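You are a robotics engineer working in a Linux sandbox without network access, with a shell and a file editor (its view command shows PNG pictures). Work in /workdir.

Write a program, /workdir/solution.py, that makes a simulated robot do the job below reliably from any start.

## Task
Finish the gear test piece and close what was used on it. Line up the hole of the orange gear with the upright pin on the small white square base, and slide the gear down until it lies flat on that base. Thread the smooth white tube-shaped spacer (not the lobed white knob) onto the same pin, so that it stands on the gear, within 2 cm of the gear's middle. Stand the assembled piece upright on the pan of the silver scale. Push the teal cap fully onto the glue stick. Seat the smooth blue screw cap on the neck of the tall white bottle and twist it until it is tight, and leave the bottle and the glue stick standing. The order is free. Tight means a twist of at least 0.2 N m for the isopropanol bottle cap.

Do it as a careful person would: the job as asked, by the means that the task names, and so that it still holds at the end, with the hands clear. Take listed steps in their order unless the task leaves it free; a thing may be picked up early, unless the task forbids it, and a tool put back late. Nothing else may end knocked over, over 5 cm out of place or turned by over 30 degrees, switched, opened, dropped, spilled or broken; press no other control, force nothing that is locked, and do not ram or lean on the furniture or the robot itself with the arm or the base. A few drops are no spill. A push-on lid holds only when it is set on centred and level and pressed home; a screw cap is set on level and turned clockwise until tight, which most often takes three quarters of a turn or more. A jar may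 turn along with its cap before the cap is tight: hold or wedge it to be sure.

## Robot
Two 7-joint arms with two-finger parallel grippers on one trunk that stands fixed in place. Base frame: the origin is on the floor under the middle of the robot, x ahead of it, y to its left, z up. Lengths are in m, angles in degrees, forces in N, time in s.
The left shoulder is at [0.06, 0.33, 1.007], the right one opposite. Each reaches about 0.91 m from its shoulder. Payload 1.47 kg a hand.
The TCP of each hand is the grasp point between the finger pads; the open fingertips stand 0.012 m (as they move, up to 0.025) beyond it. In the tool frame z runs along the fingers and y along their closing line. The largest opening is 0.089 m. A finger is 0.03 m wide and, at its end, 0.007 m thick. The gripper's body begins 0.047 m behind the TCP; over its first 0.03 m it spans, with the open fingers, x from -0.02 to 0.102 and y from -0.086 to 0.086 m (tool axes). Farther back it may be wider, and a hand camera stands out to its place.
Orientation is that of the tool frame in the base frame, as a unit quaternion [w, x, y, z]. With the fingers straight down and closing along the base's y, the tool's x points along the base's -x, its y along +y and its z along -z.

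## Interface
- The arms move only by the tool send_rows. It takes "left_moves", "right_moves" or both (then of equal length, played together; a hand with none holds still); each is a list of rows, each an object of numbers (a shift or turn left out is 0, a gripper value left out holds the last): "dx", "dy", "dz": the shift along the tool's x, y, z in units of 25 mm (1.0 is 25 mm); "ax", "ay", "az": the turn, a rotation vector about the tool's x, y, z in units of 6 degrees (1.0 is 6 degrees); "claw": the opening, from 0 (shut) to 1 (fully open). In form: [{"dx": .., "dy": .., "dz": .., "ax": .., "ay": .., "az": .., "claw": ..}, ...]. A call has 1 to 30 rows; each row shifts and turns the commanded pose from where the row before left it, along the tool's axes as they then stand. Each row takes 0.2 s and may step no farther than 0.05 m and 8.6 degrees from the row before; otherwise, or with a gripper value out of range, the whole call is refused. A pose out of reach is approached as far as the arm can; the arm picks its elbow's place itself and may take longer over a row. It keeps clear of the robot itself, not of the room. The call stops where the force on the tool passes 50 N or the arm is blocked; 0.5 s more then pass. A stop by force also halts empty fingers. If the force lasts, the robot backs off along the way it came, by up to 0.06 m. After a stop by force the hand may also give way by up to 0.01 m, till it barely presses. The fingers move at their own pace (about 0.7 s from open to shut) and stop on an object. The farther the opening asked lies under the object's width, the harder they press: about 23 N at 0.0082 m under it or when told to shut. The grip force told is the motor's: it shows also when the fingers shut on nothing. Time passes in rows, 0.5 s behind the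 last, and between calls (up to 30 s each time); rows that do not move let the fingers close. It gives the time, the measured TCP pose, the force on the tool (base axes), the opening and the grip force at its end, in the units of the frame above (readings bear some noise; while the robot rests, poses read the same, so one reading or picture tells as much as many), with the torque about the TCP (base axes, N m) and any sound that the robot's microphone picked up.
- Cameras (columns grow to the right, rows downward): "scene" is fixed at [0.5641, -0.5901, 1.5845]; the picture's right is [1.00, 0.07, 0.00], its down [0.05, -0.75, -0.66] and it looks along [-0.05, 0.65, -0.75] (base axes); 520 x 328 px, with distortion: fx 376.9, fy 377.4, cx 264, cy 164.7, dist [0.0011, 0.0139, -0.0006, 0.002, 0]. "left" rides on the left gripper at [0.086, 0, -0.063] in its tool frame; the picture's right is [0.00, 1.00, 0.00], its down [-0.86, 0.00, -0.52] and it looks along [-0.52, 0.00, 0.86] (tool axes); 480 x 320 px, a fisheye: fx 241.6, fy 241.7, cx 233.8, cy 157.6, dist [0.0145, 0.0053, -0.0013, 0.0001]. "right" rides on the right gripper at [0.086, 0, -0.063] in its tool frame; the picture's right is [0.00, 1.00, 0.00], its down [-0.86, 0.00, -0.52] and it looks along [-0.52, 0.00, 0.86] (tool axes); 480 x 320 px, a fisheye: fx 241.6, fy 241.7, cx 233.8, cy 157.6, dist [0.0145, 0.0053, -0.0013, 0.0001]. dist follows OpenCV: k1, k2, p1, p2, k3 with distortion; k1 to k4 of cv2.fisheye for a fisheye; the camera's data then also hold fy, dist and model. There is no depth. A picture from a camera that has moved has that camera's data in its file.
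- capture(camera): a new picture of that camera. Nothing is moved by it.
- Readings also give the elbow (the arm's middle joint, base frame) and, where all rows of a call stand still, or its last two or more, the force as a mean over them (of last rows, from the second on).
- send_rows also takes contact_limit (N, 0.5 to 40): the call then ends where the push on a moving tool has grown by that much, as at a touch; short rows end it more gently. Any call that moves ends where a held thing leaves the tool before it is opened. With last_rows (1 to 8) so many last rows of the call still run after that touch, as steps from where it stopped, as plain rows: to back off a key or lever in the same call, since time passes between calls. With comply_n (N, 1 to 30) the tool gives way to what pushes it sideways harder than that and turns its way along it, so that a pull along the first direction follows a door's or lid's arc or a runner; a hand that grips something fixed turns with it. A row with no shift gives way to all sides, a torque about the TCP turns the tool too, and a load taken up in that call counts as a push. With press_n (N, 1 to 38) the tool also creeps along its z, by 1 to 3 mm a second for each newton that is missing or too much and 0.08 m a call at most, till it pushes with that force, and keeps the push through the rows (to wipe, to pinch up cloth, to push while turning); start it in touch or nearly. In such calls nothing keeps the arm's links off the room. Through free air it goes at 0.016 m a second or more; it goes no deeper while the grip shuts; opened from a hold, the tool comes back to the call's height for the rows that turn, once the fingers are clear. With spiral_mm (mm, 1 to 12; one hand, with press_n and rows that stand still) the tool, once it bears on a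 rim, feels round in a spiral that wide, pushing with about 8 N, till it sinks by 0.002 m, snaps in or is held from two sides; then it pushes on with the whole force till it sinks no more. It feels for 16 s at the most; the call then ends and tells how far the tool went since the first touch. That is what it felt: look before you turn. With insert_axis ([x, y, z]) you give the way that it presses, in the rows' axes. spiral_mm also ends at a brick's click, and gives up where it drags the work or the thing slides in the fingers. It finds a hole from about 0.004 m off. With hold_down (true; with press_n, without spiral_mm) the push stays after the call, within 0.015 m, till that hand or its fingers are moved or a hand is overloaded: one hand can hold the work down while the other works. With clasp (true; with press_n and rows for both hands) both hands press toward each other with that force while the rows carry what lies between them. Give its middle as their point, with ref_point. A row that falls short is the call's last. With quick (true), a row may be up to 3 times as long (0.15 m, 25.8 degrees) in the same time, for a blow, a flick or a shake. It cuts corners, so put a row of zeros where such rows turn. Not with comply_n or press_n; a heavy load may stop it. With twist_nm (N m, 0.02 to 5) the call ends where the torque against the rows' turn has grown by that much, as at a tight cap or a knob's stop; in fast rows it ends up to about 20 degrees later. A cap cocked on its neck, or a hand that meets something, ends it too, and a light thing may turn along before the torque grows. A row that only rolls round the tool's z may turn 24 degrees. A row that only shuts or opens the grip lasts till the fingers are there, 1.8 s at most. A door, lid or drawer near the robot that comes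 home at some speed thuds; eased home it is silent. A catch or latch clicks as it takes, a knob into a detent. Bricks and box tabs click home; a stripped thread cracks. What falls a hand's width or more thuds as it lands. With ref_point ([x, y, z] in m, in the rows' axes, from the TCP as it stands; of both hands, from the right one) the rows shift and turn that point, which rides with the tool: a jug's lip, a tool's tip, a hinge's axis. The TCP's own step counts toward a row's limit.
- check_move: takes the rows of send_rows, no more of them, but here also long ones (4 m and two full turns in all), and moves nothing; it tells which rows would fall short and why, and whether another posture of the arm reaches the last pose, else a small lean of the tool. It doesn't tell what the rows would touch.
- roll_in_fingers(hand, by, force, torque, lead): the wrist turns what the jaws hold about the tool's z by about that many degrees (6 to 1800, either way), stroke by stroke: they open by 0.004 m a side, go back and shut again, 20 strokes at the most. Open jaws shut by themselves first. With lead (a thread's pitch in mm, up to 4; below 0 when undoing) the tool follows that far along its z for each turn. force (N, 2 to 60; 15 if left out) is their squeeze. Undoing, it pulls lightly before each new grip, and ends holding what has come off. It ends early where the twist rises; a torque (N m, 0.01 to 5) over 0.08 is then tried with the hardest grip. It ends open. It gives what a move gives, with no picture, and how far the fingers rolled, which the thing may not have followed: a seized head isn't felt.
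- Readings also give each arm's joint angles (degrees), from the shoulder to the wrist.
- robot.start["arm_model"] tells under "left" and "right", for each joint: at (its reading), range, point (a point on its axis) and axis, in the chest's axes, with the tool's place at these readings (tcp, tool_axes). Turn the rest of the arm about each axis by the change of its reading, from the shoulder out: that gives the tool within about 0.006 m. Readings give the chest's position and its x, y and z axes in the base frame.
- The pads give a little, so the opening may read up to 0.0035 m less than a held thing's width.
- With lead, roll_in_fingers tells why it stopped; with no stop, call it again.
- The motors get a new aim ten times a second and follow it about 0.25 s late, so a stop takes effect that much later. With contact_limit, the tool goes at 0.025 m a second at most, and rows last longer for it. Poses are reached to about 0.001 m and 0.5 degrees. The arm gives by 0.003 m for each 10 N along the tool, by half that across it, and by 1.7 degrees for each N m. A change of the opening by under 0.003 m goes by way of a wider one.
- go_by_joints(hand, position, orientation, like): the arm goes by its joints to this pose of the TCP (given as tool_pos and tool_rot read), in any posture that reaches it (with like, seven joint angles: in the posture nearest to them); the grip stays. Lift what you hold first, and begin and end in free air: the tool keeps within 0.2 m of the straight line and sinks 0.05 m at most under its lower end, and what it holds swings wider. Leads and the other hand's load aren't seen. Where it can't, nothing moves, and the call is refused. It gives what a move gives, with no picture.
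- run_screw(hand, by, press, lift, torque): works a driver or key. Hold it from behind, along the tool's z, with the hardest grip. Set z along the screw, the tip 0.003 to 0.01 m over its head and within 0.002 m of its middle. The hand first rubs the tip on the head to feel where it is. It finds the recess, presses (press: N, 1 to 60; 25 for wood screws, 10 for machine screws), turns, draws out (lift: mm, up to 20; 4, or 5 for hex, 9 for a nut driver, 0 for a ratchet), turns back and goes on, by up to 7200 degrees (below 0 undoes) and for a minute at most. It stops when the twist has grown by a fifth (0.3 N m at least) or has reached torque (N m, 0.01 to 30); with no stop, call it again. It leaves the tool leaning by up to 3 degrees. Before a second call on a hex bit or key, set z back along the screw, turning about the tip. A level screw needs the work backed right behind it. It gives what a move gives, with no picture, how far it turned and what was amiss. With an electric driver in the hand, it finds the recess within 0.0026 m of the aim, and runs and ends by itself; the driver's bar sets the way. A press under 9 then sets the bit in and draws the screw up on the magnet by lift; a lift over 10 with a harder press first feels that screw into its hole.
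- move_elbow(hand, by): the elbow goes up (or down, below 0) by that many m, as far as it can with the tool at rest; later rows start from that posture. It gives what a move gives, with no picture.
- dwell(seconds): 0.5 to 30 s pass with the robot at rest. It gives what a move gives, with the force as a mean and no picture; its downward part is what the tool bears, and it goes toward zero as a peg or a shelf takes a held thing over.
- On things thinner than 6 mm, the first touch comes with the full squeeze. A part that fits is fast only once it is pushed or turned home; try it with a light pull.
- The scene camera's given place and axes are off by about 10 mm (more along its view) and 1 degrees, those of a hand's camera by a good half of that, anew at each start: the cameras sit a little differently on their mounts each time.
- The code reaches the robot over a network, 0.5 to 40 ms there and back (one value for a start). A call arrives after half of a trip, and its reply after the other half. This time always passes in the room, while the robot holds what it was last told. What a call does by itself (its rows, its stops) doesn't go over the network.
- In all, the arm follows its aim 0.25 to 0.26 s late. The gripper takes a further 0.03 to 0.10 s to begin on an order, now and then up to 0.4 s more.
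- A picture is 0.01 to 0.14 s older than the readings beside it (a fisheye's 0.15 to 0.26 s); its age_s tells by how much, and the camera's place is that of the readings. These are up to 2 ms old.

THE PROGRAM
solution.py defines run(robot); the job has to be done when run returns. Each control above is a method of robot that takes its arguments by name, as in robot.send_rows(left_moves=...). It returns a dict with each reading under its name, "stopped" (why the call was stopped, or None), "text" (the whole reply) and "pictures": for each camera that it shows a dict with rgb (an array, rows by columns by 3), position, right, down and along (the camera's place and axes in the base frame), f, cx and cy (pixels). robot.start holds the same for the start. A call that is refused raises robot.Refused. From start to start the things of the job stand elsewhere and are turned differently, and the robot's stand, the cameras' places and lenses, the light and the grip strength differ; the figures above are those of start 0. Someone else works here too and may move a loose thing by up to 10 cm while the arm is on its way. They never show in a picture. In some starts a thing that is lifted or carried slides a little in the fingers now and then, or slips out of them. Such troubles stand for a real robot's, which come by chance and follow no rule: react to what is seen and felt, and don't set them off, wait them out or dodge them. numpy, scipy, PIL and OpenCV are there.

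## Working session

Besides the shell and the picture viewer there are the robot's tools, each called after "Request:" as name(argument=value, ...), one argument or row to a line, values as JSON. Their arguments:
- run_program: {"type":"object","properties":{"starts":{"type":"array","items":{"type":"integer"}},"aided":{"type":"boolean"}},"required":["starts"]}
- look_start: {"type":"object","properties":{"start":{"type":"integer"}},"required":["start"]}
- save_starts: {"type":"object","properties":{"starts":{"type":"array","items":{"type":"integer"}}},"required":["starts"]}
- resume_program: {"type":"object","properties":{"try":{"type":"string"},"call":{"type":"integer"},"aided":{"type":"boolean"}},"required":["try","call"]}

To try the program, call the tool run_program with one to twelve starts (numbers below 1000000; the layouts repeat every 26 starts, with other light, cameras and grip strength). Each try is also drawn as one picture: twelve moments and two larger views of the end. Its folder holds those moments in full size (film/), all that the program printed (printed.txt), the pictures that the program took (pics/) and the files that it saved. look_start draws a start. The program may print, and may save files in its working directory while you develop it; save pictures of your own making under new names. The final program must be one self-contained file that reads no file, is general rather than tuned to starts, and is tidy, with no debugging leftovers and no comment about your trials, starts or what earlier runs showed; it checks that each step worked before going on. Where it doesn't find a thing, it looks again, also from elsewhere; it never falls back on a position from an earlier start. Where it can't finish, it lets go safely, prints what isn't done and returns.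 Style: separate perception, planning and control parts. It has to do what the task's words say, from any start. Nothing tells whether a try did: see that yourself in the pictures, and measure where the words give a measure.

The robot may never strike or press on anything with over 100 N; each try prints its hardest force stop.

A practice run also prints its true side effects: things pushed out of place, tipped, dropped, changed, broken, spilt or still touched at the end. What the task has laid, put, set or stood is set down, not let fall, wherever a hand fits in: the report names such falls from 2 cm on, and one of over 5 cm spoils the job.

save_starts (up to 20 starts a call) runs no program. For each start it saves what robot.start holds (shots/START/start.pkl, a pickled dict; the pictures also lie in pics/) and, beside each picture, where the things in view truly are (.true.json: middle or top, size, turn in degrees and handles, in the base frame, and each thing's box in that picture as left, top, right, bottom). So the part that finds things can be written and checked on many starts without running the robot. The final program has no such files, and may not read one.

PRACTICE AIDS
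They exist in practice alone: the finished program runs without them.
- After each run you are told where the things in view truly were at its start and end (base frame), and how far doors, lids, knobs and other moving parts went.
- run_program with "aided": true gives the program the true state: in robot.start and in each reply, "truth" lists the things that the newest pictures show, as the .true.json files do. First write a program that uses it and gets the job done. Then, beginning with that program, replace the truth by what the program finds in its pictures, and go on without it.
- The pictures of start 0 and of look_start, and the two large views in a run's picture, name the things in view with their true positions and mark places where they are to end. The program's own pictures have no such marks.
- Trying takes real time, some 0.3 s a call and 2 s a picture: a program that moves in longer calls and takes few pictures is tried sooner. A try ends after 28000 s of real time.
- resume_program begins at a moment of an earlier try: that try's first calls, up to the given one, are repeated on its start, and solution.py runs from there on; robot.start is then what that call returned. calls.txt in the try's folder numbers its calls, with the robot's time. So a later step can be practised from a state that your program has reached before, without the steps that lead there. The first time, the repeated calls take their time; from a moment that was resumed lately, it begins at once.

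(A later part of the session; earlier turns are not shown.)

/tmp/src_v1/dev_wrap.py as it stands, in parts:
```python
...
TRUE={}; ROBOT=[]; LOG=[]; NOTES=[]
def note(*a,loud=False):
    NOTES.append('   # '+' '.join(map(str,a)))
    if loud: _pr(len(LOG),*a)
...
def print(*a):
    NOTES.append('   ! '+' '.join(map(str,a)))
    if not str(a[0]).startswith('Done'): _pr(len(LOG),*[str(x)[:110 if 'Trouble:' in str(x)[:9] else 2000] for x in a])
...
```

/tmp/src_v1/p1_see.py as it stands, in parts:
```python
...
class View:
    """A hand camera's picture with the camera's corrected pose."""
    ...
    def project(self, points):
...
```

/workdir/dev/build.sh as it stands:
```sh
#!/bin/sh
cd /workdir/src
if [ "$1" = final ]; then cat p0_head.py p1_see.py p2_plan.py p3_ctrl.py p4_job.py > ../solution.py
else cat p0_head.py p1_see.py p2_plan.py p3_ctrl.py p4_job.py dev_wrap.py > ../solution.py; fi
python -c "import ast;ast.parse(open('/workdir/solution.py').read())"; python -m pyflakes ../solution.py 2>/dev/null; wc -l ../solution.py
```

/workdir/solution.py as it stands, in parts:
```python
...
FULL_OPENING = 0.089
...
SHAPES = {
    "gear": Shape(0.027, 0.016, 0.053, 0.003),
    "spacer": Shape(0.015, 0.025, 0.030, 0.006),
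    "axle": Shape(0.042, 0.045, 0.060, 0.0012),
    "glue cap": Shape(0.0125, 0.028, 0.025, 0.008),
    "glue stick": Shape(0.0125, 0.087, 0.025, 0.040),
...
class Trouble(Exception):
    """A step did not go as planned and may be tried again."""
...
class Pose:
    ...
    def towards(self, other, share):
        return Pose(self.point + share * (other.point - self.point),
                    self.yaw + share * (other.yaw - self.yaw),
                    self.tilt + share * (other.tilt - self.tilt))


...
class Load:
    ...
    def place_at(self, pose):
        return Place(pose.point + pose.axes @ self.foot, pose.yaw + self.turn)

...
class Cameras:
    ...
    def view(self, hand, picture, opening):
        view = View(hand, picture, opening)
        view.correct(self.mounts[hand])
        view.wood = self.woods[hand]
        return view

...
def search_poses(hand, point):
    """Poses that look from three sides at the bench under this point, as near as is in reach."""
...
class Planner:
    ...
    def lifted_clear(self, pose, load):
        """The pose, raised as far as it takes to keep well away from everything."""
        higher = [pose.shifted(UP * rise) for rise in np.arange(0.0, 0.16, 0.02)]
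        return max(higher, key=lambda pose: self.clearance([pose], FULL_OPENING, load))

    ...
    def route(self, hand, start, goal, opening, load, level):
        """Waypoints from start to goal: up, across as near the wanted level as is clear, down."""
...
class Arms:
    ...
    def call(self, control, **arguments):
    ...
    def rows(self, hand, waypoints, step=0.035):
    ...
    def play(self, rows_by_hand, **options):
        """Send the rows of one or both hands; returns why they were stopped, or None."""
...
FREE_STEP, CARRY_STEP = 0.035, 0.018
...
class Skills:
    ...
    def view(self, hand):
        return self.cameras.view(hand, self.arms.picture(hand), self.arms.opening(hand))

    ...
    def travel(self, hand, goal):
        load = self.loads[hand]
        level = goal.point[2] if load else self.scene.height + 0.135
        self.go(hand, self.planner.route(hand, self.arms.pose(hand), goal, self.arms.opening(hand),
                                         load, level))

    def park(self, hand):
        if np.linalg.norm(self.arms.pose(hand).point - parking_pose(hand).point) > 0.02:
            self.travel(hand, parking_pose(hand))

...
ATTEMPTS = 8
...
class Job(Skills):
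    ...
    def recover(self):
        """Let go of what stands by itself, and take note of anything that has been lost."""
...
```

View /tmp/a.png

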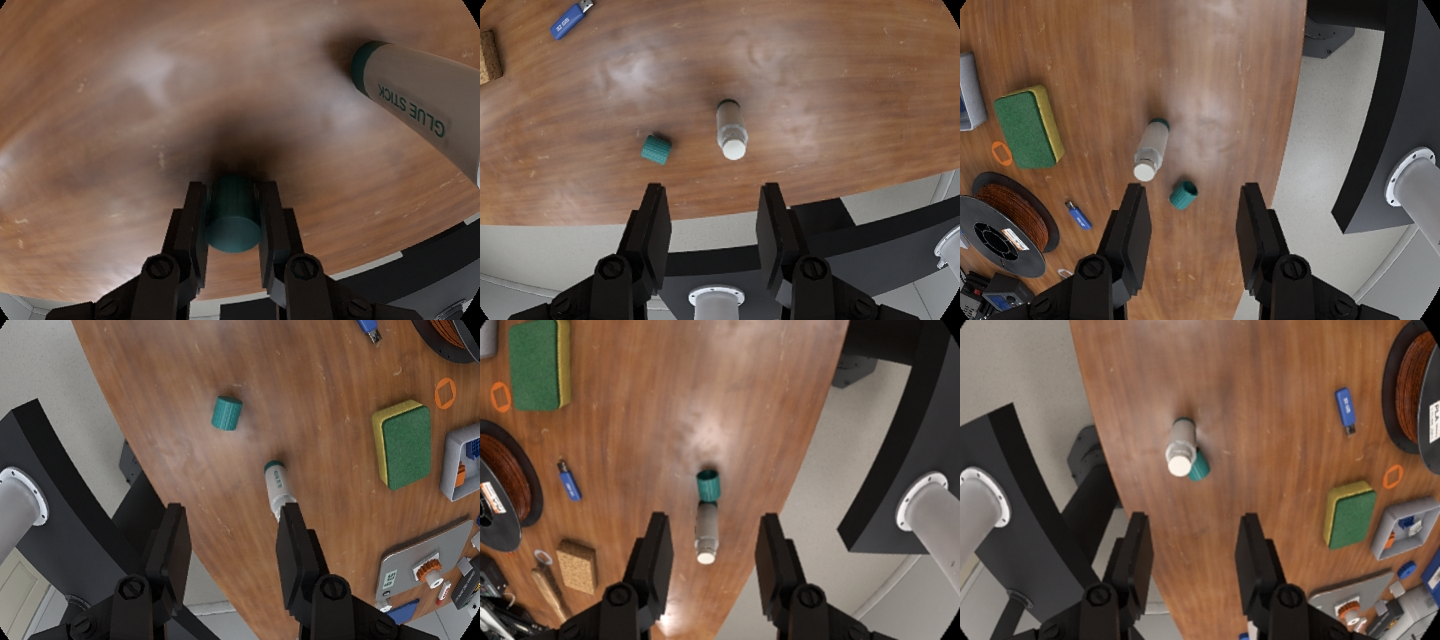

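```bash
cd /workdir; dev/build.sh; for f in runs/*/printed.txt; do n=$(grep -c "held thing left\|slipped from" $f); [ $n -gt 0 ] && echo -n "$(dirname $f | cut -c6-):$n "; done; echo; ls runs | wc -l; cat dev/replay.py; cat /tmp/inj2.py
```

```text
1898 ../solution.py
013_start21:1 013_start7:1 016_start21:2 017_start115:1 018_start123:1 018_start127:1 018_start131:1 020_start205:1 020_start206:1 021_start206:1 022_start218:1 023_start1002:1 023_start1003:1 023_start1008:1 023_start1012:1 026_start1023:1 026_start1027:1 027_start1035:1 027_start1040:1 029_start1047:1 030_start1050:1 031_start1054:1 033_start2014:1 033_start2018:2 
162
import sys,pickle,os,numpy as np
def load(run,extra=''):
    g={'__name__':'sol'}; import types; m=types.ModuleType('sol'); sys.modules['sol']=m
    exec(compile(open('/workdir/solution.py').read()+extra,'solution','exec'),m.__dict__)
    s,l=pickle.load(open(f'/workdir/runs/{run}/log.pkl','rb'))
    class R:
        start=s; i=0
        class Refused(Exception): pass
        def __getattr__(r,n):
            def f(**k):
                e=l[r.i]; r.i+=1
                if e[0]!=n: print('diverged',r.i,n,e[0]); raise SystemExit
                return e[2]
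            return f
    os.chdir('/tmp'); return m,R()

# ---- development only: let the spacer go in awkward places, to practise the recovery
ATTEMPTS=12; _go=Skills.go; _n=[]
def _go2(self,hand,route):
    load=self.loads[hand]
    if load and load.name=='spacer' and len(route)>2 and len(_n)<3 and _sys._getframe(2).f_code.co_name=='approach':
        _n.append(1); rng=np.random.default_rng(int(self.start['pictures']['left']['rgb'].sum())+len(_n))
        _go(self,hand,route); goal=route[-1]; axle=self.scene.places['axle'].foot
        if len(_n)==1:
            spot=self.planner.free_spot('spacer',axle,HANDS); p=self.planner.delivery(hand,replace(load,tilt=60.),spot,spot[2])[0].at_height(spot[2]+.04)
            _n.extend([0]*9); self.travel(hand,p.shifted(UP*.04)); self.arms.feel_towards(hand,p.shifted(-UP*.03)); del _n[1:]
        else:
            p=load.pose_for(axle+rng.uniform(.022,.052)*heading(rng.uniform(0,360))+UP*.05,goal.yaw); _go(self,hand,[p.at_height(goal.point[2]),p])
        self.arms.set_opening(hand,.05); self.arms.call('dwell',seconds=2); self.rise(hand,.86); self.view(hand); t=TRUE['spacer']
        note('DROP',((t['centre']-axle)*1e3).round(),t.get('tilt'),loud=True); raise Trouble('-')
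    _go(self,hand,route)
Skills.go=_go2
_att=Job.attempt
Job.attempt=lambda s,step,things: _att(s,step,things) if 'spacer' in things else True
```

Request:
run_program(
  starts=[2014,2018],
  aided=true,
)

```text
start 2014: the program ran to its end; ended at 334 s after 245 calls; force stops 0; side effects: none; picture: runs/034_start2014/film.png
truly, at the start (base frame, m): printed gear middle [0.409, 0.099, 0.768], turned -30.0 degrees; test axle foot top [0.537, 0.051, 0.767], turned 148.0 degrees; printed spacer middle [0.43, -0.047, 0.772], turned -50.0 degrees; printed test axle middle [0.537, 0.051, 0.782], turned 148.0 degrees; kitchen scale pan top [0.758, -0.05, 0.778], turned -90.0 degrees; glue stick middle [0.49, 0.249, 0.803], turned 175.0 degrees; isopropanol bottle middle [0.468, -0.273, 0.851], turned -134.0 degrees; glue stick cap middle [0.45, 0.33, 0.774], turned -90.0 degrees; isopropanol bottle cap middle [0.5, -0.15, 0.768], turned -90.0 degrees; sponge middle [0.65, 0.24, 0.776]
truly, at the end (base frame, m): printed gear middle [0.739, -0.051, 0.794], turned -62.0 degrees; test axle foot top [0.739, -0.051, 0.785], turned 110.0 degrees; printed spacer middle [0.738, -0.051, 0.814], turned -89.0 degrees; printed test axle middle [0.739, -0.051, 0.8], turned 110.0 degrees; kitchen scale pan top [0.758, -0.05, 0.778], turned -90.0 degrees; glue stick middle [0.491, 0.249, 0.803], turned 175.0 degrees; isopropanol bottle middle [0.47, -0.276, 0.851], turned -148.0 degrees; isopropanol bottle cap middle [0.47, -0.276, 0.939], turned 63.0 degrees; glue stick cap middle [0.491, 0.249, 0.842], turned -80.0 degrees
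truly, parts that move: kitchen scale tare button slides from 0 (shut) to 2 (open) mm: -0 at the start, -0 to -0 on the way, -0 at the end

start 2018: the program ran to its end; ended at 352 s after 251 calls; force stops 0; side effects: none; picture: runs/034_start2018/film.png
truly, at the start (base frame, m): printed gear middle [0.521, 0.274, 0.768], turned 30.0 degrees; test axle foot top [0.464, 0.141, 0.767], turned 7.0 degrees; printed spacer middle [0.446, -0.13, 0.772], turned -112.0 degrees; printed test axle middle [0.464, 0.141, 0.782], turned 7.0 degrees; kitchen scale pan top [0.758, -0.05, 0.778], turned -90.0 degrees; glue stick middle [0.438, 0.389, 0.803], turned 107.0 degrees; isopropanol bottle middle [0.442, 0.05, 0.851], turned 105.0 degrees; glue stick cap middle [0.45, 0.33, 0.774], turned -90.0 degrees; isopropanol bottle cap middle [0.5, -0.15, 0.768], turned -90.0 degrees; kitchen scale tare button middle [0.654, -0.105, 0.779], slid to -0.0 (shut 0.0, open 0.002); printed knob middle [0.66, -0.18, 0.772], turned 12.0 degrees; sponge middle [0.65, 0.24, 0.776]; kitchen scale middle [0.74, -0.05, 0.769], turned -90.0 degrees; usb stick middle [0.625, 0.39, 0.764], turned -70.0 degrees
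truly, at the end (base frame, m): printed gear middle [0.737, -0.049, 0.794], turned 51.0 degrees; test axle foot top [0.737, -0.049, 0.785], turned 20.0 degrees; printed spacer middle [0.738, -0.049, 0.814], turned -28.0 degrees; printed test axle middle [0.737, -0.049, 0.8], turned 20.0 degrees; kitchen scale pan top [0.758, -0.05, 0.778], turned -90.0 degrees; glue stick middle [0.44, 0.388, 0.803], turned 107.0 degrees; isopropanol bottle middle [0.538, -0.001, 0.851], turned 85.0 degrees; glue stick cap middle [0.44, 0.388, 0.842], turned 10.0 degrees
truly, parts that move: kitchen scale tare button slides from 0 (shut) to 2 (open) mm: -0 at the start, -0 to -0 on the way, -0 at the end
149 in hand glue cap later [-0.02 -0.01  1.6 ] true [1.58 0.18 1.64]
```

```bash
cd /workdir; cat > /tmp/inj3.py <<'E'

# ---- development only: drop both caps on purpose and photograph how they lie
_go=Skills.go; _done=[]
def _go2(self,hand,route):
    load=self.loads[hand]
    if load and load.name in('glue cap','bottle cap') and load.name not in _done and len(route)>2 and _sys._getframe(2).f_code.co_name=='approach':
        rng=np.random.default_rng(len(_done)+int(self.start['pictures']['left']['rgb'].sum()))
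        P=[a.towards(b,s) for a,b in zip(route[:2],route[1:3]) for s in np.linspace(0,1,60)]
        k=int(rng.uniform(5,119)); _done.append(load.name)
        _go(self,hand,[route[0]]+([route[1]] if k>=60 else [])+[P[k]])
        here=load.place_at(P[k]).foot
        self.arms.play({hand:[{'claw':(SHAPES[load.name].grip_width+.008)/FULL_OPENING}]+self.arms.rows(hand,[P[min(119,k+50)]],CARRY_STEP)})
        self.arms.call('dwell',seconds=2); self.recover()
        foot=self.scene.places[load.name].foot
        for pose in search_poses(hand,np.array([*here[:2],self.scene.height+.18])):
            self.travel(hand,self.planner.lifted_clear(pose,None)); self.view(hand)
        t=TRUE[load.name]; note('DROP',load.name,round(here[2]-.76,2),((t['centre']-here)[:2]*1e3).round(),{k:v for k,v in t.items() if k in('centre','tilt','size')},loud=True)
        c=np.array(t['centre']); 
        for pose in search_poses(hand,np.array([*c[:2],self.scene.height+.18])):
            self.travel(hand,self.planner.lifted_clear(pose,None)); self.view(hand)
        self.park(hand)
        raise Trouble('-')
    _go(self,hand,route)
Skills.go=_go2
_att=Job.attempt; ATTEMPTS=1
Job.attempt=lambda s,step,things: _att(s,step,things) if 'spacer' not in things else True
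E
dev/build.sh; cat /tmp/inj3.py >> solution.py; python -m py_compile solution.py
```

```text
1898 ../solution.py
```

Request:
run_program(
  starts=[1101,1102,1103,1104,1105,1106,1107,1108,1109,1110],
  aided=true,
)

```text
start 1101: the program ran to its end; ended at 200 s after 132 calls; force stops 0; side effects: glue stick/cap tipped; picture: runs/035_start1101/film.png
truly, at the start (base frame, m): printed gear middle [0.476, 0.055, 0.768], turned 52.0 degrees; test axle foot top [0.577, -0.087, 0.767], turned -180.0 degrees; printed spacer middle [0.444, -0.098, 0.772], turned 84.0 degrees; printed test axle middle [0.577, -0.087, 0.782], turned -180.0 degrees; kitchen scale pan top [0.758, -0.1, 0.778], turned -90.0 degrees; glue stick middle [0.356, 0.316, 0.803], turned 117.0 degrees; isopropanol bottle middle [0.421, -0.222, 0.851], turned 130.0 degrees; glue stick cap middle [0.45, 0.28, 0.774], turned -90.0 degrees; isopropanol bottle cap middle [0.5, -0.2, 0.768], turned -90.0 degrees
truly, at the end (base frame, m): printed gear middle [0.476, 0.055, 0.768], turned 52.0 degrees; test axle foot top [0.577, -0.087, 0.767], turned -180.0 degrees; printed spacer middle [0.444, -0.097, 0.772], turned 84.0 degrees; printed test axle middle [0.577, -0.087, 0.782], turned -180.0 degrees; kitchen scale pan top [0.758, -0.1, 0.778], turned -90.0 degrees; glue stick middle [0.356, 0.316, 0.803], turned 117.0 degrees; isopropanol bottle middle [0.421, -0.222, 0.851], turned 130.0 degrees
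truly, parts that move: kitchen scale tare button slides from 0 (shut) to 2 (open) mm: -0 at the start, -0 to -0 on the way, -0 at the end
63 DROP glue cap 0.12 [ -6. -23.] {'centre': [0.409, 0.266, 0.773], 'size': [0.025, 0.025, 0.028], 'tilt': 90}
73 Trouble: -
73 Not done: the cap on the glue stick
122 DROP bottle cap 0.22 [-2. 19.] {'centre': [0.436, -0.131, 0.768], 'size': [0.034, 0.034, 0.016], 'tilt': 180}
132 Trouble: -
132 Not done: the cap tight on the bottle

start 1102: the program ran to its end; ended at 172 s after 113 calls; force stops 0; side effects: none; picture: runs/035_start1102/film.png
truly, at the start (base frame, m): printed gear middle [0.466, -0.018, 0.768], turned -25.0 degrees; test axle foot top [0.572, 0.039, 0.767], turned 95.0 degrees; printed spacer middle [0.403, 0.17, 0.772], turned -49.0 degrees; printed test axle middle [0.572, 0.039, 0.782], turned 95.0 degrees; kitchen scale pan top [0.758, -0.1, 0.778], turned -90.0 degrees; glue stick middle [0.528, 0.274, 0.803], turned 171.0 degrees; isopropanol bottle middle [0.495, -0.309, 0.851], turned 74.0 degrees; isopropanol bottle cap middle [0.5, -0.2, 0.768], turned -90.0 degrees; glue stick cap middle [0.45, 0.28, 0.774], turned -90.0 degrees; kitchen scale tare button middle [0.654, -0.155, 0.779], slid to -0.0 (shut 0.0, open 0.002); printed knob middle [0.66, -0.23, 0.772], turned 12.0 degrees
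truly, at the end (base frame, m): printed gear middle [0.466, -0.018, 0.768], turned -25.0 degrees; test axle foot top [0.572, 0.039, 0.767], turned 95.0 degrees; printed spacer middle [0.403, 0.17, 0.772], turned -49.0 degrees; printed test axle middle [0.572, 0.039, 0.782], turned 95.0 degrees; kitchen scale pan top [0.758, -0.1, 0.778], turned -90.0 degrees; glue stick middle [0.528, 0.274, 0.803], turned 171.0 degrees; isopropanol bottle middle [0.495, -0.309, 0.851], turned 74.0 degrees
truly, parts that move: kitchen scale tare button slides from 0 (shut) to 2 (open) mm: -0 at the start, -0 to -0 on the way, -0 at the end
65 DROP glue cap 0.12 [1. 2.] {'centre': [0.477, 0.283, 0.774], 'size': [0.025, 0.025, 0.028], 'tilt': 0}
75 Trouble: -
75 Not done: the cap on the glue stick
103 DROP bottle cap 0.22 [1. 1.] {'centre': [0.475, -0.26, 0.768], 'size': [0.034, 0.034, 0.016], 'tilt': 0}
113 Trouble: -
113 Not done: the cap tight on the bottle

start 1103: the program ran to its end; ended at 132 s after 89 calls; force stops 0; side effects: none; picture: runs/035_start1103/film.png
truly, at the start (base frame, m): printed gear middle [0.525, 0.127, 0.768], turned 131.0 degrees; test axle foot top [0.394, 0.179, 0.767], turned -61.0 degrees; printed spacer middle [0.376, -0.154, 0.772], turned 91.0 degrees; printed test axle middle [0.394, 0.179, 0.782], turned -61.0 degrees; kitchen scale pan top [0.758, -0.05, 0.778], turned -90.0 degrees; glue stick middle [0.575, 0.388, 0.803], turned 87.0 degrees; isopropanol bottle middle [0.561, -0.014, 0.851], turned -143.0 degrees; glue stick cap middle [0.45, 0.33, 0.774], turned -90.0 degrees; isopropanol bottle cap middle [0.5, -0.15, 0.768], turned -90.0 degrees; kitchen scale tare button middle [0.654, -0.105, 0.779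], slid to -0.0 (shut 0.0, open 0.002); printed knob middle [0.66, -0.18, 0.772], turned 12.0 degrees
truly, at the end (base frame, m): printed gear middle [0.525, 0.127, 0.768], turned 131.0 degrees; test axle foot top [0.394, 0.179, 0.767], turned -61.0 degrees; printed spacer middle [0.376, -0.154, 0.772], turned 91.0 degrees; printed test axle middle [0.394, 0.179, 0.782], turned -61.0 degrees; kitchen scale pan top [0.758, -0.05, 0.778], turned -90.0 degrees; glue stick middle [0.575, 0.388, 0.803], turned 87.0 degrees; isopropanol bottle middle [0.561, -0.014, 0.851], turned -143.0 degrees; glue stick cap middle [0.458, 0.339, 0.774], turned -80.0 degrees
truly, parts that move: kitchen scale tare button slides from 0 (shut) to 2 (open) mm: -0 at the start, -0 to -0 on the way, -0 at the end
53 Trouble: the move was stopped: stopped in row 10 (left hand): the held thing left the tool; the commanded pose
53 Not done: the cap on the glue stick
79 DROP bottle cap 0.22 [-1.  2.] {'centre': [0.514, -0.084, 0.768], 'size': [0.034, 0.034, 0.016], 'tilt': 0}
89 Trouble: -
89 Not done: the cap tight on the bottle

start 1104: the program ran to its end; ended at 178 s after 114 calls; force stops 0; side effects: ipa bottle/cap on the floor; ipa bottle/cap was dropped, not set down; glue stick/cap was dropped, not set down; picture: runs/035_start1104/film.png
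truly, at the start (base frame, m): printed gear middle [0.409, 0.099, 0.768], turned -30.0 degrees; test axle foot top [0.537, 0.051, 0.767], turned 148.0 degrees; printed spacer middle [0.43, -0.047, 0.772], turned -50.0 degrees; printed test axle middle [0.537, 0.051, 0.782], turned 148.0 degrees; kitchen scale pan top [0.758, -0.05, 0.778], turned -90.0 degrees; glue stick middle [0.49, 0.249, 0.803], turned 175.0 degrees; isopropanol bottle middle [0.468, -0.273, 0.851], turned -134.0 degrees; isopropanol bottle cap middle [0.5, -0.15, 0.768], turned -90.0 degrees; glue stick cap middle [0.45, 0.33, 0.774], turned -90.0 degrees; kitchen scale tare button middle [0.654, -0.105, 0.779], slid to -0.0 (shut 0.0, open 0.002); printed knob middle [0.66, -0.18, 0.772], turned 12.0 degrees
truly, at the end (base frame, m): printed gear middle [0.409, 0.099, 0.768], turned -30.0 degrees; test axle foot top [0.537, 0.051, 0.767], turned 148.0 degrees; printed spacer middle [0.43, -0.047, 0.772], turned -50.0 degrees; printed test axle middle [0.537, 0.051, 0.782], turned 148.0 degrees; kitchen scale pan top [0.758, -0.05, 0.778], turned -90.0 degrees; glue stick middle [0.49, 0.249, 0.803], turned 175.0 degrees; isopropanol bottle middle [0.468, -0.273, 0.851], turned -134.0 degrees
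truly, parts that move: kitchen scale tare button slides from 0 (shut) to 2 (open) mm: -0 at the start, -0 to -0 on the way, -0 at the end
65 DROP glue cap 0.12 [ 2. -2.] {'centre': [0.451, 0.263, 0.774], 'size': [0.025, 0.025, 0.028], 'tilt': 0}
75 Trouble: -
75 Not done: the cap on the glue stick
104 DROP bottle cap 0.22 [0. 1.] {'centre': [0.446, -0.249, 0.988], 'size': [0.034, 0.034, 0.016], 'tilt': 1}
114 Trouble: -
114 Not done: the cap tight on the bottle

start 1105: the program ran to its end; ended at 178 s after 114 calls; force stops 0; side effects: none; picture: runs/035_start1105/film.png
truly, at the start (base frame, m): printed gear middle [0.361, 0.372, 0.768], turned -99.0 degrees; test axle foot top [0.412, 0.011, 0.767], turned -147.0 degrees; printed spacer middle [0.504, 0.091, 0.772], turned -138.0 degrees; printed test axle middle [0.412, 0.011, 0.782], turned -147.0 degrees; kitchen scale pan top [0.758, -0.1, 0.778], turned -90.0 degrees; glue stick middle [0.434, 0.465, 0.803], turned -13.0 degrees; isopropanol bottle middle [0.582, -0.308, 0.851], turned 96.0 degrees; glue stick cap middle [0.45, 0.28, 0.774], turned -90.0 degrees; isopropanol bottle cap middle [0.5, -0.2, 0.768], turned -90.0 degrees; usb stick middle [0.625, 0.34, 0.764], turned -70.0 degrees
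truly, at the end (base frame, m): printed gear middle [0.361, 0.372, 0.768], turned -99.0 degrees; test axle foot top [0.412, 0.011, 0.767], turned -147.0 degrees; printed spacer middle [0.504, 0.091, 0.772], turned -138.0 degrees; printed test axle middle [0.412, 0.011, 0.782], turned -147.0 degrees; kitchen scale pan top [0.758, -0.1, 0.778], turned -90.0 degrees; glue stick middle [0.434, 0.465, 0.803], turned -13.0 degrees; isopropanol bottle middle [0.582, -0.308, 0.851], turned 96.0 degrees; glue stick cap middle [0.427, 0.335, 0.774], turned -76.0 degrees
truly, parts that move: kitchen scale tare button slides from 0 (shut) to 2 (open) mm: -0 at the start, -0 to -0 on the way, -0 at the end
65 DROP glue cap 0.12 [  2. -30.] {'centre': [0.427, 0.335, 0.774], 'size': [0.025, 0.025, 0.028], 'tilt': 0}
75 Trouble: -
75 Not done: the cap on the glue stick
104 DROP bottle cap 0.22 [2. 4.] {'centre': [0.533, -0.274, 0.768], 'size': [0.034, 0.034, 0.016], 'tilt': 0}
114 Trouble: -
114 Not done: the cap tight on the bottle

start 1106: the program ran to its end; ended at 167 s after 110 calls; force stops 0; side effects: none; picture: runs/035_start1106/film.png
truly, at the start (base frame, m): printed gear middle [0.546, 0.399, 0.768], turned -155.0 degrees; test axle foot top [0.555, 0.106, 0.767], turned -146.0 degrees; printed spacer middle [0.441, 0.02, 0.772], turned 153.0 degrees; printed test axle middle [0.555, 0.106, 0.782], turned -146.0 degrees; kitchen scale pan top [0.758, -0.05, 0.778], turned -90.0 degrees; glue stick middle [0.424, 0.419, 0.803], turned 65.0 degrees; isopropanol bottle middle [0.37, -0.098, 0.851], turned -2.0 degrees; glue stick cap middle [0.45, 0.33, 0.774], turned -90.0 degrees
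truly, at the end (base frame, m): printed gear middle [0.546, 0.399, 0.768], turned -155.0 degrees; test axle foot top [0.555, 0.106, 0.767], turned -146.0 degrees; printed spacer middle [0.441, 0.02, 0.772], turned 153.0 degrees; printed test axle middle [0.555, 0.106, 0.782], turned -146.0 degrees; kitchen scale pan top [0.758, -0.05, 0.778], turned -90.0 degrees; glue stick middle [0.424, 0.419, 0.803], turned 65.0 degrees; isopropanol bottle middle [0.37, -0.098, 0.851], turned -2.0 degrees; glue stick cap middle [0.394, 0.4, 0.774], turned -134.0 degrees
truly, parts that move: kitchen scale tare button slides from 0 (shut) to 2 (open) mm: -0 at the start, -0 to -0 on the way, -0 at the end
65 DROP glue cap 0.12 [1. 1.] {'centre': [0.394, 0.4, 0.774], 'size': [0.025, 0.025, 0.028], 'tilt': 0}
75 Trouble: -
75 Not done: the cap on the glue stick
100 DROP bottle cap 0.22 [ 0. -3.] {'centre': [0.43, -0.143, 0.768], 'size': [0.034, 0.034, 0.016], 'tilt': 0}
110 Trouble: -
110 Not done: the cap tight on the bottle

start 1107: the program ran to its end; ended at 172 s after 111 calls; force stops 0; side effects: none; picture: runs/035_start1107/film.png
truly, at the start (base frame, m): printed gear middle [0.352, 0.137, 0.768], turned 175.0 degrees; test axle foot top [0.5, 0.002, 0.767], turned 51.0 degrees; printed spacer middle [0.526, 0.123, 0.772], turned 110.0 degrees; printed test axle middle [0.5, 0.002, 0.782], turned 51.0 degrees; kitchen scale pan top [0.708, -0.1, 0.778], turned -90.0 degrees; glue stick middle [0.471, 0.218, 0.803], turned -157.0 degrees; isopropanol bottle middle [0.332, -0.16, 0.851], turned 65.0 degrees; glue stick cap middle [0.4, 0.28, 0.774], turned -90.0 degrees; isopropanol bottle cap middle [0.45, -0.2, 0.768], turned -90.0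 degrees; sponge middle [0.6, 0.19, 0.776]; usb stick middle [0.575, 0.34, 0.764], turned -70.0 degrees; kitchen scale tare button middle [0.604, -0.155, 0.779], slid to -0.0 (shut 0.0, open 0.002); printed knob middle [0.61, -0.23, 0.772], turned 12.0 degrees
truly, at the end (base frame, m): printed gear middle [0.352, 0.137, 0.768], turned 175.0 degrees; test axle foot top [0.5, 0.002, 0.767], turned 51.0 degrees; printed spacer middle [0.526, 0.123, 0.772], turned 110.0 degrees; printed test axle middle [0.5, 0.002, 0.782], turned 51.0 degrees; kitchen scale pan top [0.708, -0.1, 0.778], turned -90.0 degrees; glue stick middle [0.471, 0.218, 0.803], turned -157.0 degrees; isopropanol bottle middle [0.332, -0.16, 0.851], turned 65.0 degrees; sanding block middle [0.585, 0.52, 0.775], turned -95.0 degrees
truly, parts that move: kitchen scale tare button slides from 0 (shut) to 2 (open) mm: -0 at the start, -0 to -0 on the way, -0 at the end
65 DROP glue cap 0.12 [1. 0.] {'centre': [0.417, 0.255, 0.774], 'size': [0.025, 0.025, 0.028], 'tilt': 0}
75 Trouble: -
75 Not done: the cap on the glue stick
101 DROP bottle cap 0.22 [11.  3.] {'centre': [0.423, -0.192, 0.768], 'size': [0.034, 0.034, 0.016], 'tilt': 0}
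111 Trouble: -
111 Not done: the cap tight on the bottle

start 1108: the program ran to its end; ended at 173 s after 106 calls; force stops 0; side effects: none; picture: runs/035_start1108/film.png
truly, at the start (base frame, m): printed gear middle [0.521, 0.274, 0.768], turned 30.0 degrees; test axle foot top [0.464, 0.141, 0.767], turned 7.0 degrees; printed spacer middle [0.446, -0.13, 0.772], turned -112.0 degrees; printed test axle middle [0.464, 0.141, 0.782], turned 7.0 degrees; kitchen scale pan top [0.758, -0.05, 0.778], turned -90.0 degrees; glue stick middle [0.438, 0.389, 0.803], turned 107.0 degrees; isopropanol bottle middle [0.442, 0.05, 0.851], turned 105.0 degrees; glue stick cap middle [0.45, 0.33, 0.774], turned -90.0 degrees; isopropanol bottle cap middle [0.5, -0.15, 0.768], turned -90.0 degrees; kitchen scale tare button middle [0.654, -0.105, 0.779], slid to -0.0 (shut 0.0, open 0.002); printed knob middle [0.66, -0.18, 0.772], turned 12.0 degrees; sponge middle [0.65, 0.24, 0.776]; usb stick middle [0.625, 0.39, 0.764], turned -70.0 degrees; kitchen scale middle [0.74, -0.05, 0.769], turned -90.0 degrees
truly, at the end (base frame, m): printed gear middle [0.521, 0.274, 0.768], turned 30.0 degrees; test axle foot top [0.464, 0.141, 0.767], turned 7.0 degrees; printed spacer middle [0.446, -0.13, 0.772], turned -112.0 degrees; printed test axle middle [0.464, 0.141, 0.782], turned 7.0 degrees; kitchen scale pan top [0.758, -0.05, 0.778], turned -90.0 degrees; glue stick middle [0.438, 0.389, 0.803], turned 107.0 degrees; isopropanol bottle middle [0.442, 0.05, 0.851], turned 105.0 degrees; glue stick cap middle [0.402, 0.377, 0.774], turned -4.0 degrees
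truly, parts that move: kitchen scale tare button slides from 0 (shut) to 2 (open) mm: -0 at the start, -0 to -0 on the way, -0 at the end
61 DROP glue cap 0.12 [-0. -2.] {'centre': [0.402, 0.377, 0.774], 'size': [0.025, 0.025, 0.028], 'tilt': 0}
71 Trouble: -
71 Not done: the cap on the glue stick
96 DROP bottle cap 0.22 [ 4. -5.] {'centre': [0.452, -0.051, 0.768], 'size': [0.034, 0.034, 0.016], 'tilt': 0}
106 Trouble: -
106 Not done: the cap tight on the bottle

start 1109: the program ran to its end; ended at 173 s after 110 calls; force stops 0; side effects: ipa bottle/cap on the floor; picture: runs/035_start1109/film.png
truly, at the start (base frame, m): printed gear middle [0.532, 0.328, 0.768], turned 103.0 degrees; test axle foot top [0.462, 0.15, 0.767], turned 178.0 degrees; printed spacer middle [0.369, -0.029, 0.772], turned -120.0 degrees; printed test axle middle [0.462, 0.15, 0.782], turned 178.0 degrees; kitchen scale pan top [0.758, -0.1, 0.778], turned -90.0 degrees; glue stick middle [0.543, 0.024, 0.803], turned -130.0 degrees; isopropanol bottle middle [0.406, -0.249, 0.851], turned -146.0 degrees; glue stick cap middle [0.45, 0.28, 0.774], turned -90.0 degrees; isopropanol bottle cap middle [0.5, -0.2, 0.768], turned -90.0 degrees
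truly, at the end (base frame, m): printed gear middle [0.532, 0.328, 0.768], turned 103.0 degrees; test axle foot top [0.462, 0.15, 0.767], turned 178.0 degrees; printed spacer middle [0.369, -0.029, 0.772], turned -120.0 degrees; printed test axle middle [0.462, 0.15, 0.782], turned 178.0 degrees; kitchen scale pan top [0.758, -0.1, 0.778], turned -90.0 degrees; glue stick middle [0.543, 0.024, 0.803], turned -130.0 degrees; isopropanol bottle middle [0.406, -0.249, 0.851], turned -146.0 degrees
truly, parts that move: kitchen scale tare button slides from 0 (shut) to 2 (open) mm: -0 at the start, -0 to -0 on the way, -0 at the end
65 DROP glue cap 0.12 [-3.  1.] {'centre': [0.452, 0.265, 0.774], 'size': [0.025, 0.025, 0.028], 'tilt': 0}
75 Trouble: -
75 Not done: the cap on the glue stick
100 DROP bottle cap 0.22 [ 0. -1.] {'centre': [0.395, -0.245, 0.986], 'size': [0.034, 0.034, 0.016], 'tilt': 0}
110 Trouble: -
110 Not done: the cap tight on the bottle

start 1110: the program ran to its end; ended at 166 s after 108 calls; force stops 0; side effects: none; picture: runs/035_start1110/film.png
truly, at the start (base frame, m): printed gear middle [0.616, -0.031, 0.768], turned -146.0 degrees; test axle foot top [0.632, -0.164, 0.767], turned -176.0 degrees; printed spacer middle [0.459, 0.153, 0.772], turned -39.0 degrees; printed test axle middle [0.632, -0.164, 0.782], turned -176.0 degrees; kitchen scale pan top [0.808, -0.15, 0.778], turned -90.0 degrees; glue stick middle [0.611, 0.316, 0.803], turned 26.0 degrees; isopropanol bottle middle [0.447, -0.075, 0.851], turned 45.0 degrees; isopropanol bottle cap middle [0.55, -0.25, 0.768], turned -90.0 degrees; glue stick cap middle [0.5, 0.23, 0.774], turned -90.0 degrees
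truly, at the end (base frame, m): printed gear middle [0.616, -0.031, 0.768], turned -146.0 degrees; test axle foot top [0.632, -0.164, 0.767], turned -176.0 degrees; printed spacer middle [0.459, 0.153, 0.772], turned -39.0 degrees; printed test axle middle [0.632, -0.164, 0.782], turned -176.0 degrees; kitchen scale pan top [0.808, -0.15, 0.778], turned -90.0 degrees; glue stick middle [0.611, 0.316, 0.803], turned 26.0 degrees; isopropanol bottle middle [0.447, -0.075, 0.851], turned 45.0 degrees
truly, parts that move: kitchen scale tare button slides from 0 (shut) to 2 (open) mm: -0 at the start, -0 to -0 on the way, -0 at the end
63 DROP glue cap 0.12 [-0.  2.] {'centre': [0.512, 0.245, 0.774], 'size': [0.025, 0.025, 0.028], 'tilt': 0}
73 Trouble: -
73 Not done: the cap on the glue stick
98 DROP bottle cap 0.22 [ 86. -34.] {'centre': [0.61, -0.254, 0.768], 'size': [0.034, 0.034, 0.016], 'tilt': 0}
108 Trouble: -
108 Not done: the cap tight on the bottle
```

```bash
cd /workdir; ls runs/033_start2014 | head; grep -n "capture" runs/035_start1101/notes.txt | cut -c1-60 | tail -22 | tr '\n' ';'; OMP_NUM_THREADS=1 python - <<'E'
import pickle,cv2,numpy as np,sys
sys.path.insert(0,'/workdir/dev')
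from replay import load
m,r=load('035_start1101')
s,log=pickle.load(open('/workdir/runs/035_start1101/log.pkl','rb'))
tiles=[]
for i,(n,k,rep,st) in enumerate(log):
    if n=='capture' and i>40:
        h=k['camera']; v=m.View(h,rep['pictures'][h],.08)
        t=rep['truth']; t=t if isinstance(t,list) else t['things']
        for x in t:
            if x['name'] in('glue stick cap','isopropanol bottle cap') and x.get('tilt',0)>10:
                p=v.project(np.array(x['centre'])); im=cv2.getRectSubPix(rep['pictures'][h]['rgb'],(64,64),tuple(map(float,p)))
                im=cv2.resize(im,(256,256),interpolation=cv2.INTER_CUBIC); cv2.putText(im,str(i+1),(5,20),0,.6,(255,255,0),2); tiles.append(im); last=x
print(len(tiles),last)
while len(tiles)%6: tiles.append(tiles[0]*0)
cv2.imwrite('/tmp/a.png',np.vstack([np.hstack(tiles[i:i+6]) for i in range(0,len(tiles),6)])[...,::-1])
E
```

```text
calls.txt
film
film.png
pics
printed.txt
solution.py
34:40 capture run/attempt/cap_glue_stick/bring_over_carrier/;37:43 capture run/attempt/cap_glue_stick/bring_over_carrier/;44:50 capture run/attempt/cap_glue_stick/bring_over_carrier/;50:57 capture run/attempt/cap_glue_stick/bring_over_carrier/;52:60 capture run/attempt/cap_glue_stick/bring_over_carrier/;54:63 capture run/attempt/cap_glue_stick/bring_over_carrier/;57:66 capture run/attempt/cap_glue_stick/bring_over_carrier/;59:69 capture run/attempt/cap_glue_stick/bring_over_carrier/;61:72 capture run/attempt/cap_glue_stick/bring_over_carrier/;67:77 capture run/attempt/cap_bottle/bring_over_carrier/fetc;70:80 capture run/attempt/cap_bottle/bring_over_carrier/fetc;77:87 capture run/attempt/cap_bottle/bring_over_carrier/fetc;86:96 capture run/attempt/cap_bottle/bring_over_carrier/fetc;90:100 capture run/attempt/cap_bottle/bring_over_carrier/fet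;93:103 capture run/attempt/cap_bottle/bring_over_carrier/fet;99:109 capture run/attempt/cap_bottle/bring_over_carrier/fet;105:116 capture run/attempt/cap_bottle/bring_over_carrier/ap;107:119 capture run/attempt/cap_bottle/bring_over_carrier/ap;109:122 capture run/attempt/cap_bottle/bring_over_carrier/ap;112:125 capture run/attempt/cap_bottle/bring_over_carrier/ap;114:128 capture run/attempt/cap_bottle/bring_over_carrier/ap;116:131 capture run/attempt/cap_bottle/bring_over_carrier/ap;20 {'name': 'glue stick cap', 'centre': [0.409, 0.266, 0.773], 'size': [0.025, 0.025, 0.028], 'yaw': -13.0, 'tilt': 90, 'foot_top_z': [0.758, 0.788]}
```

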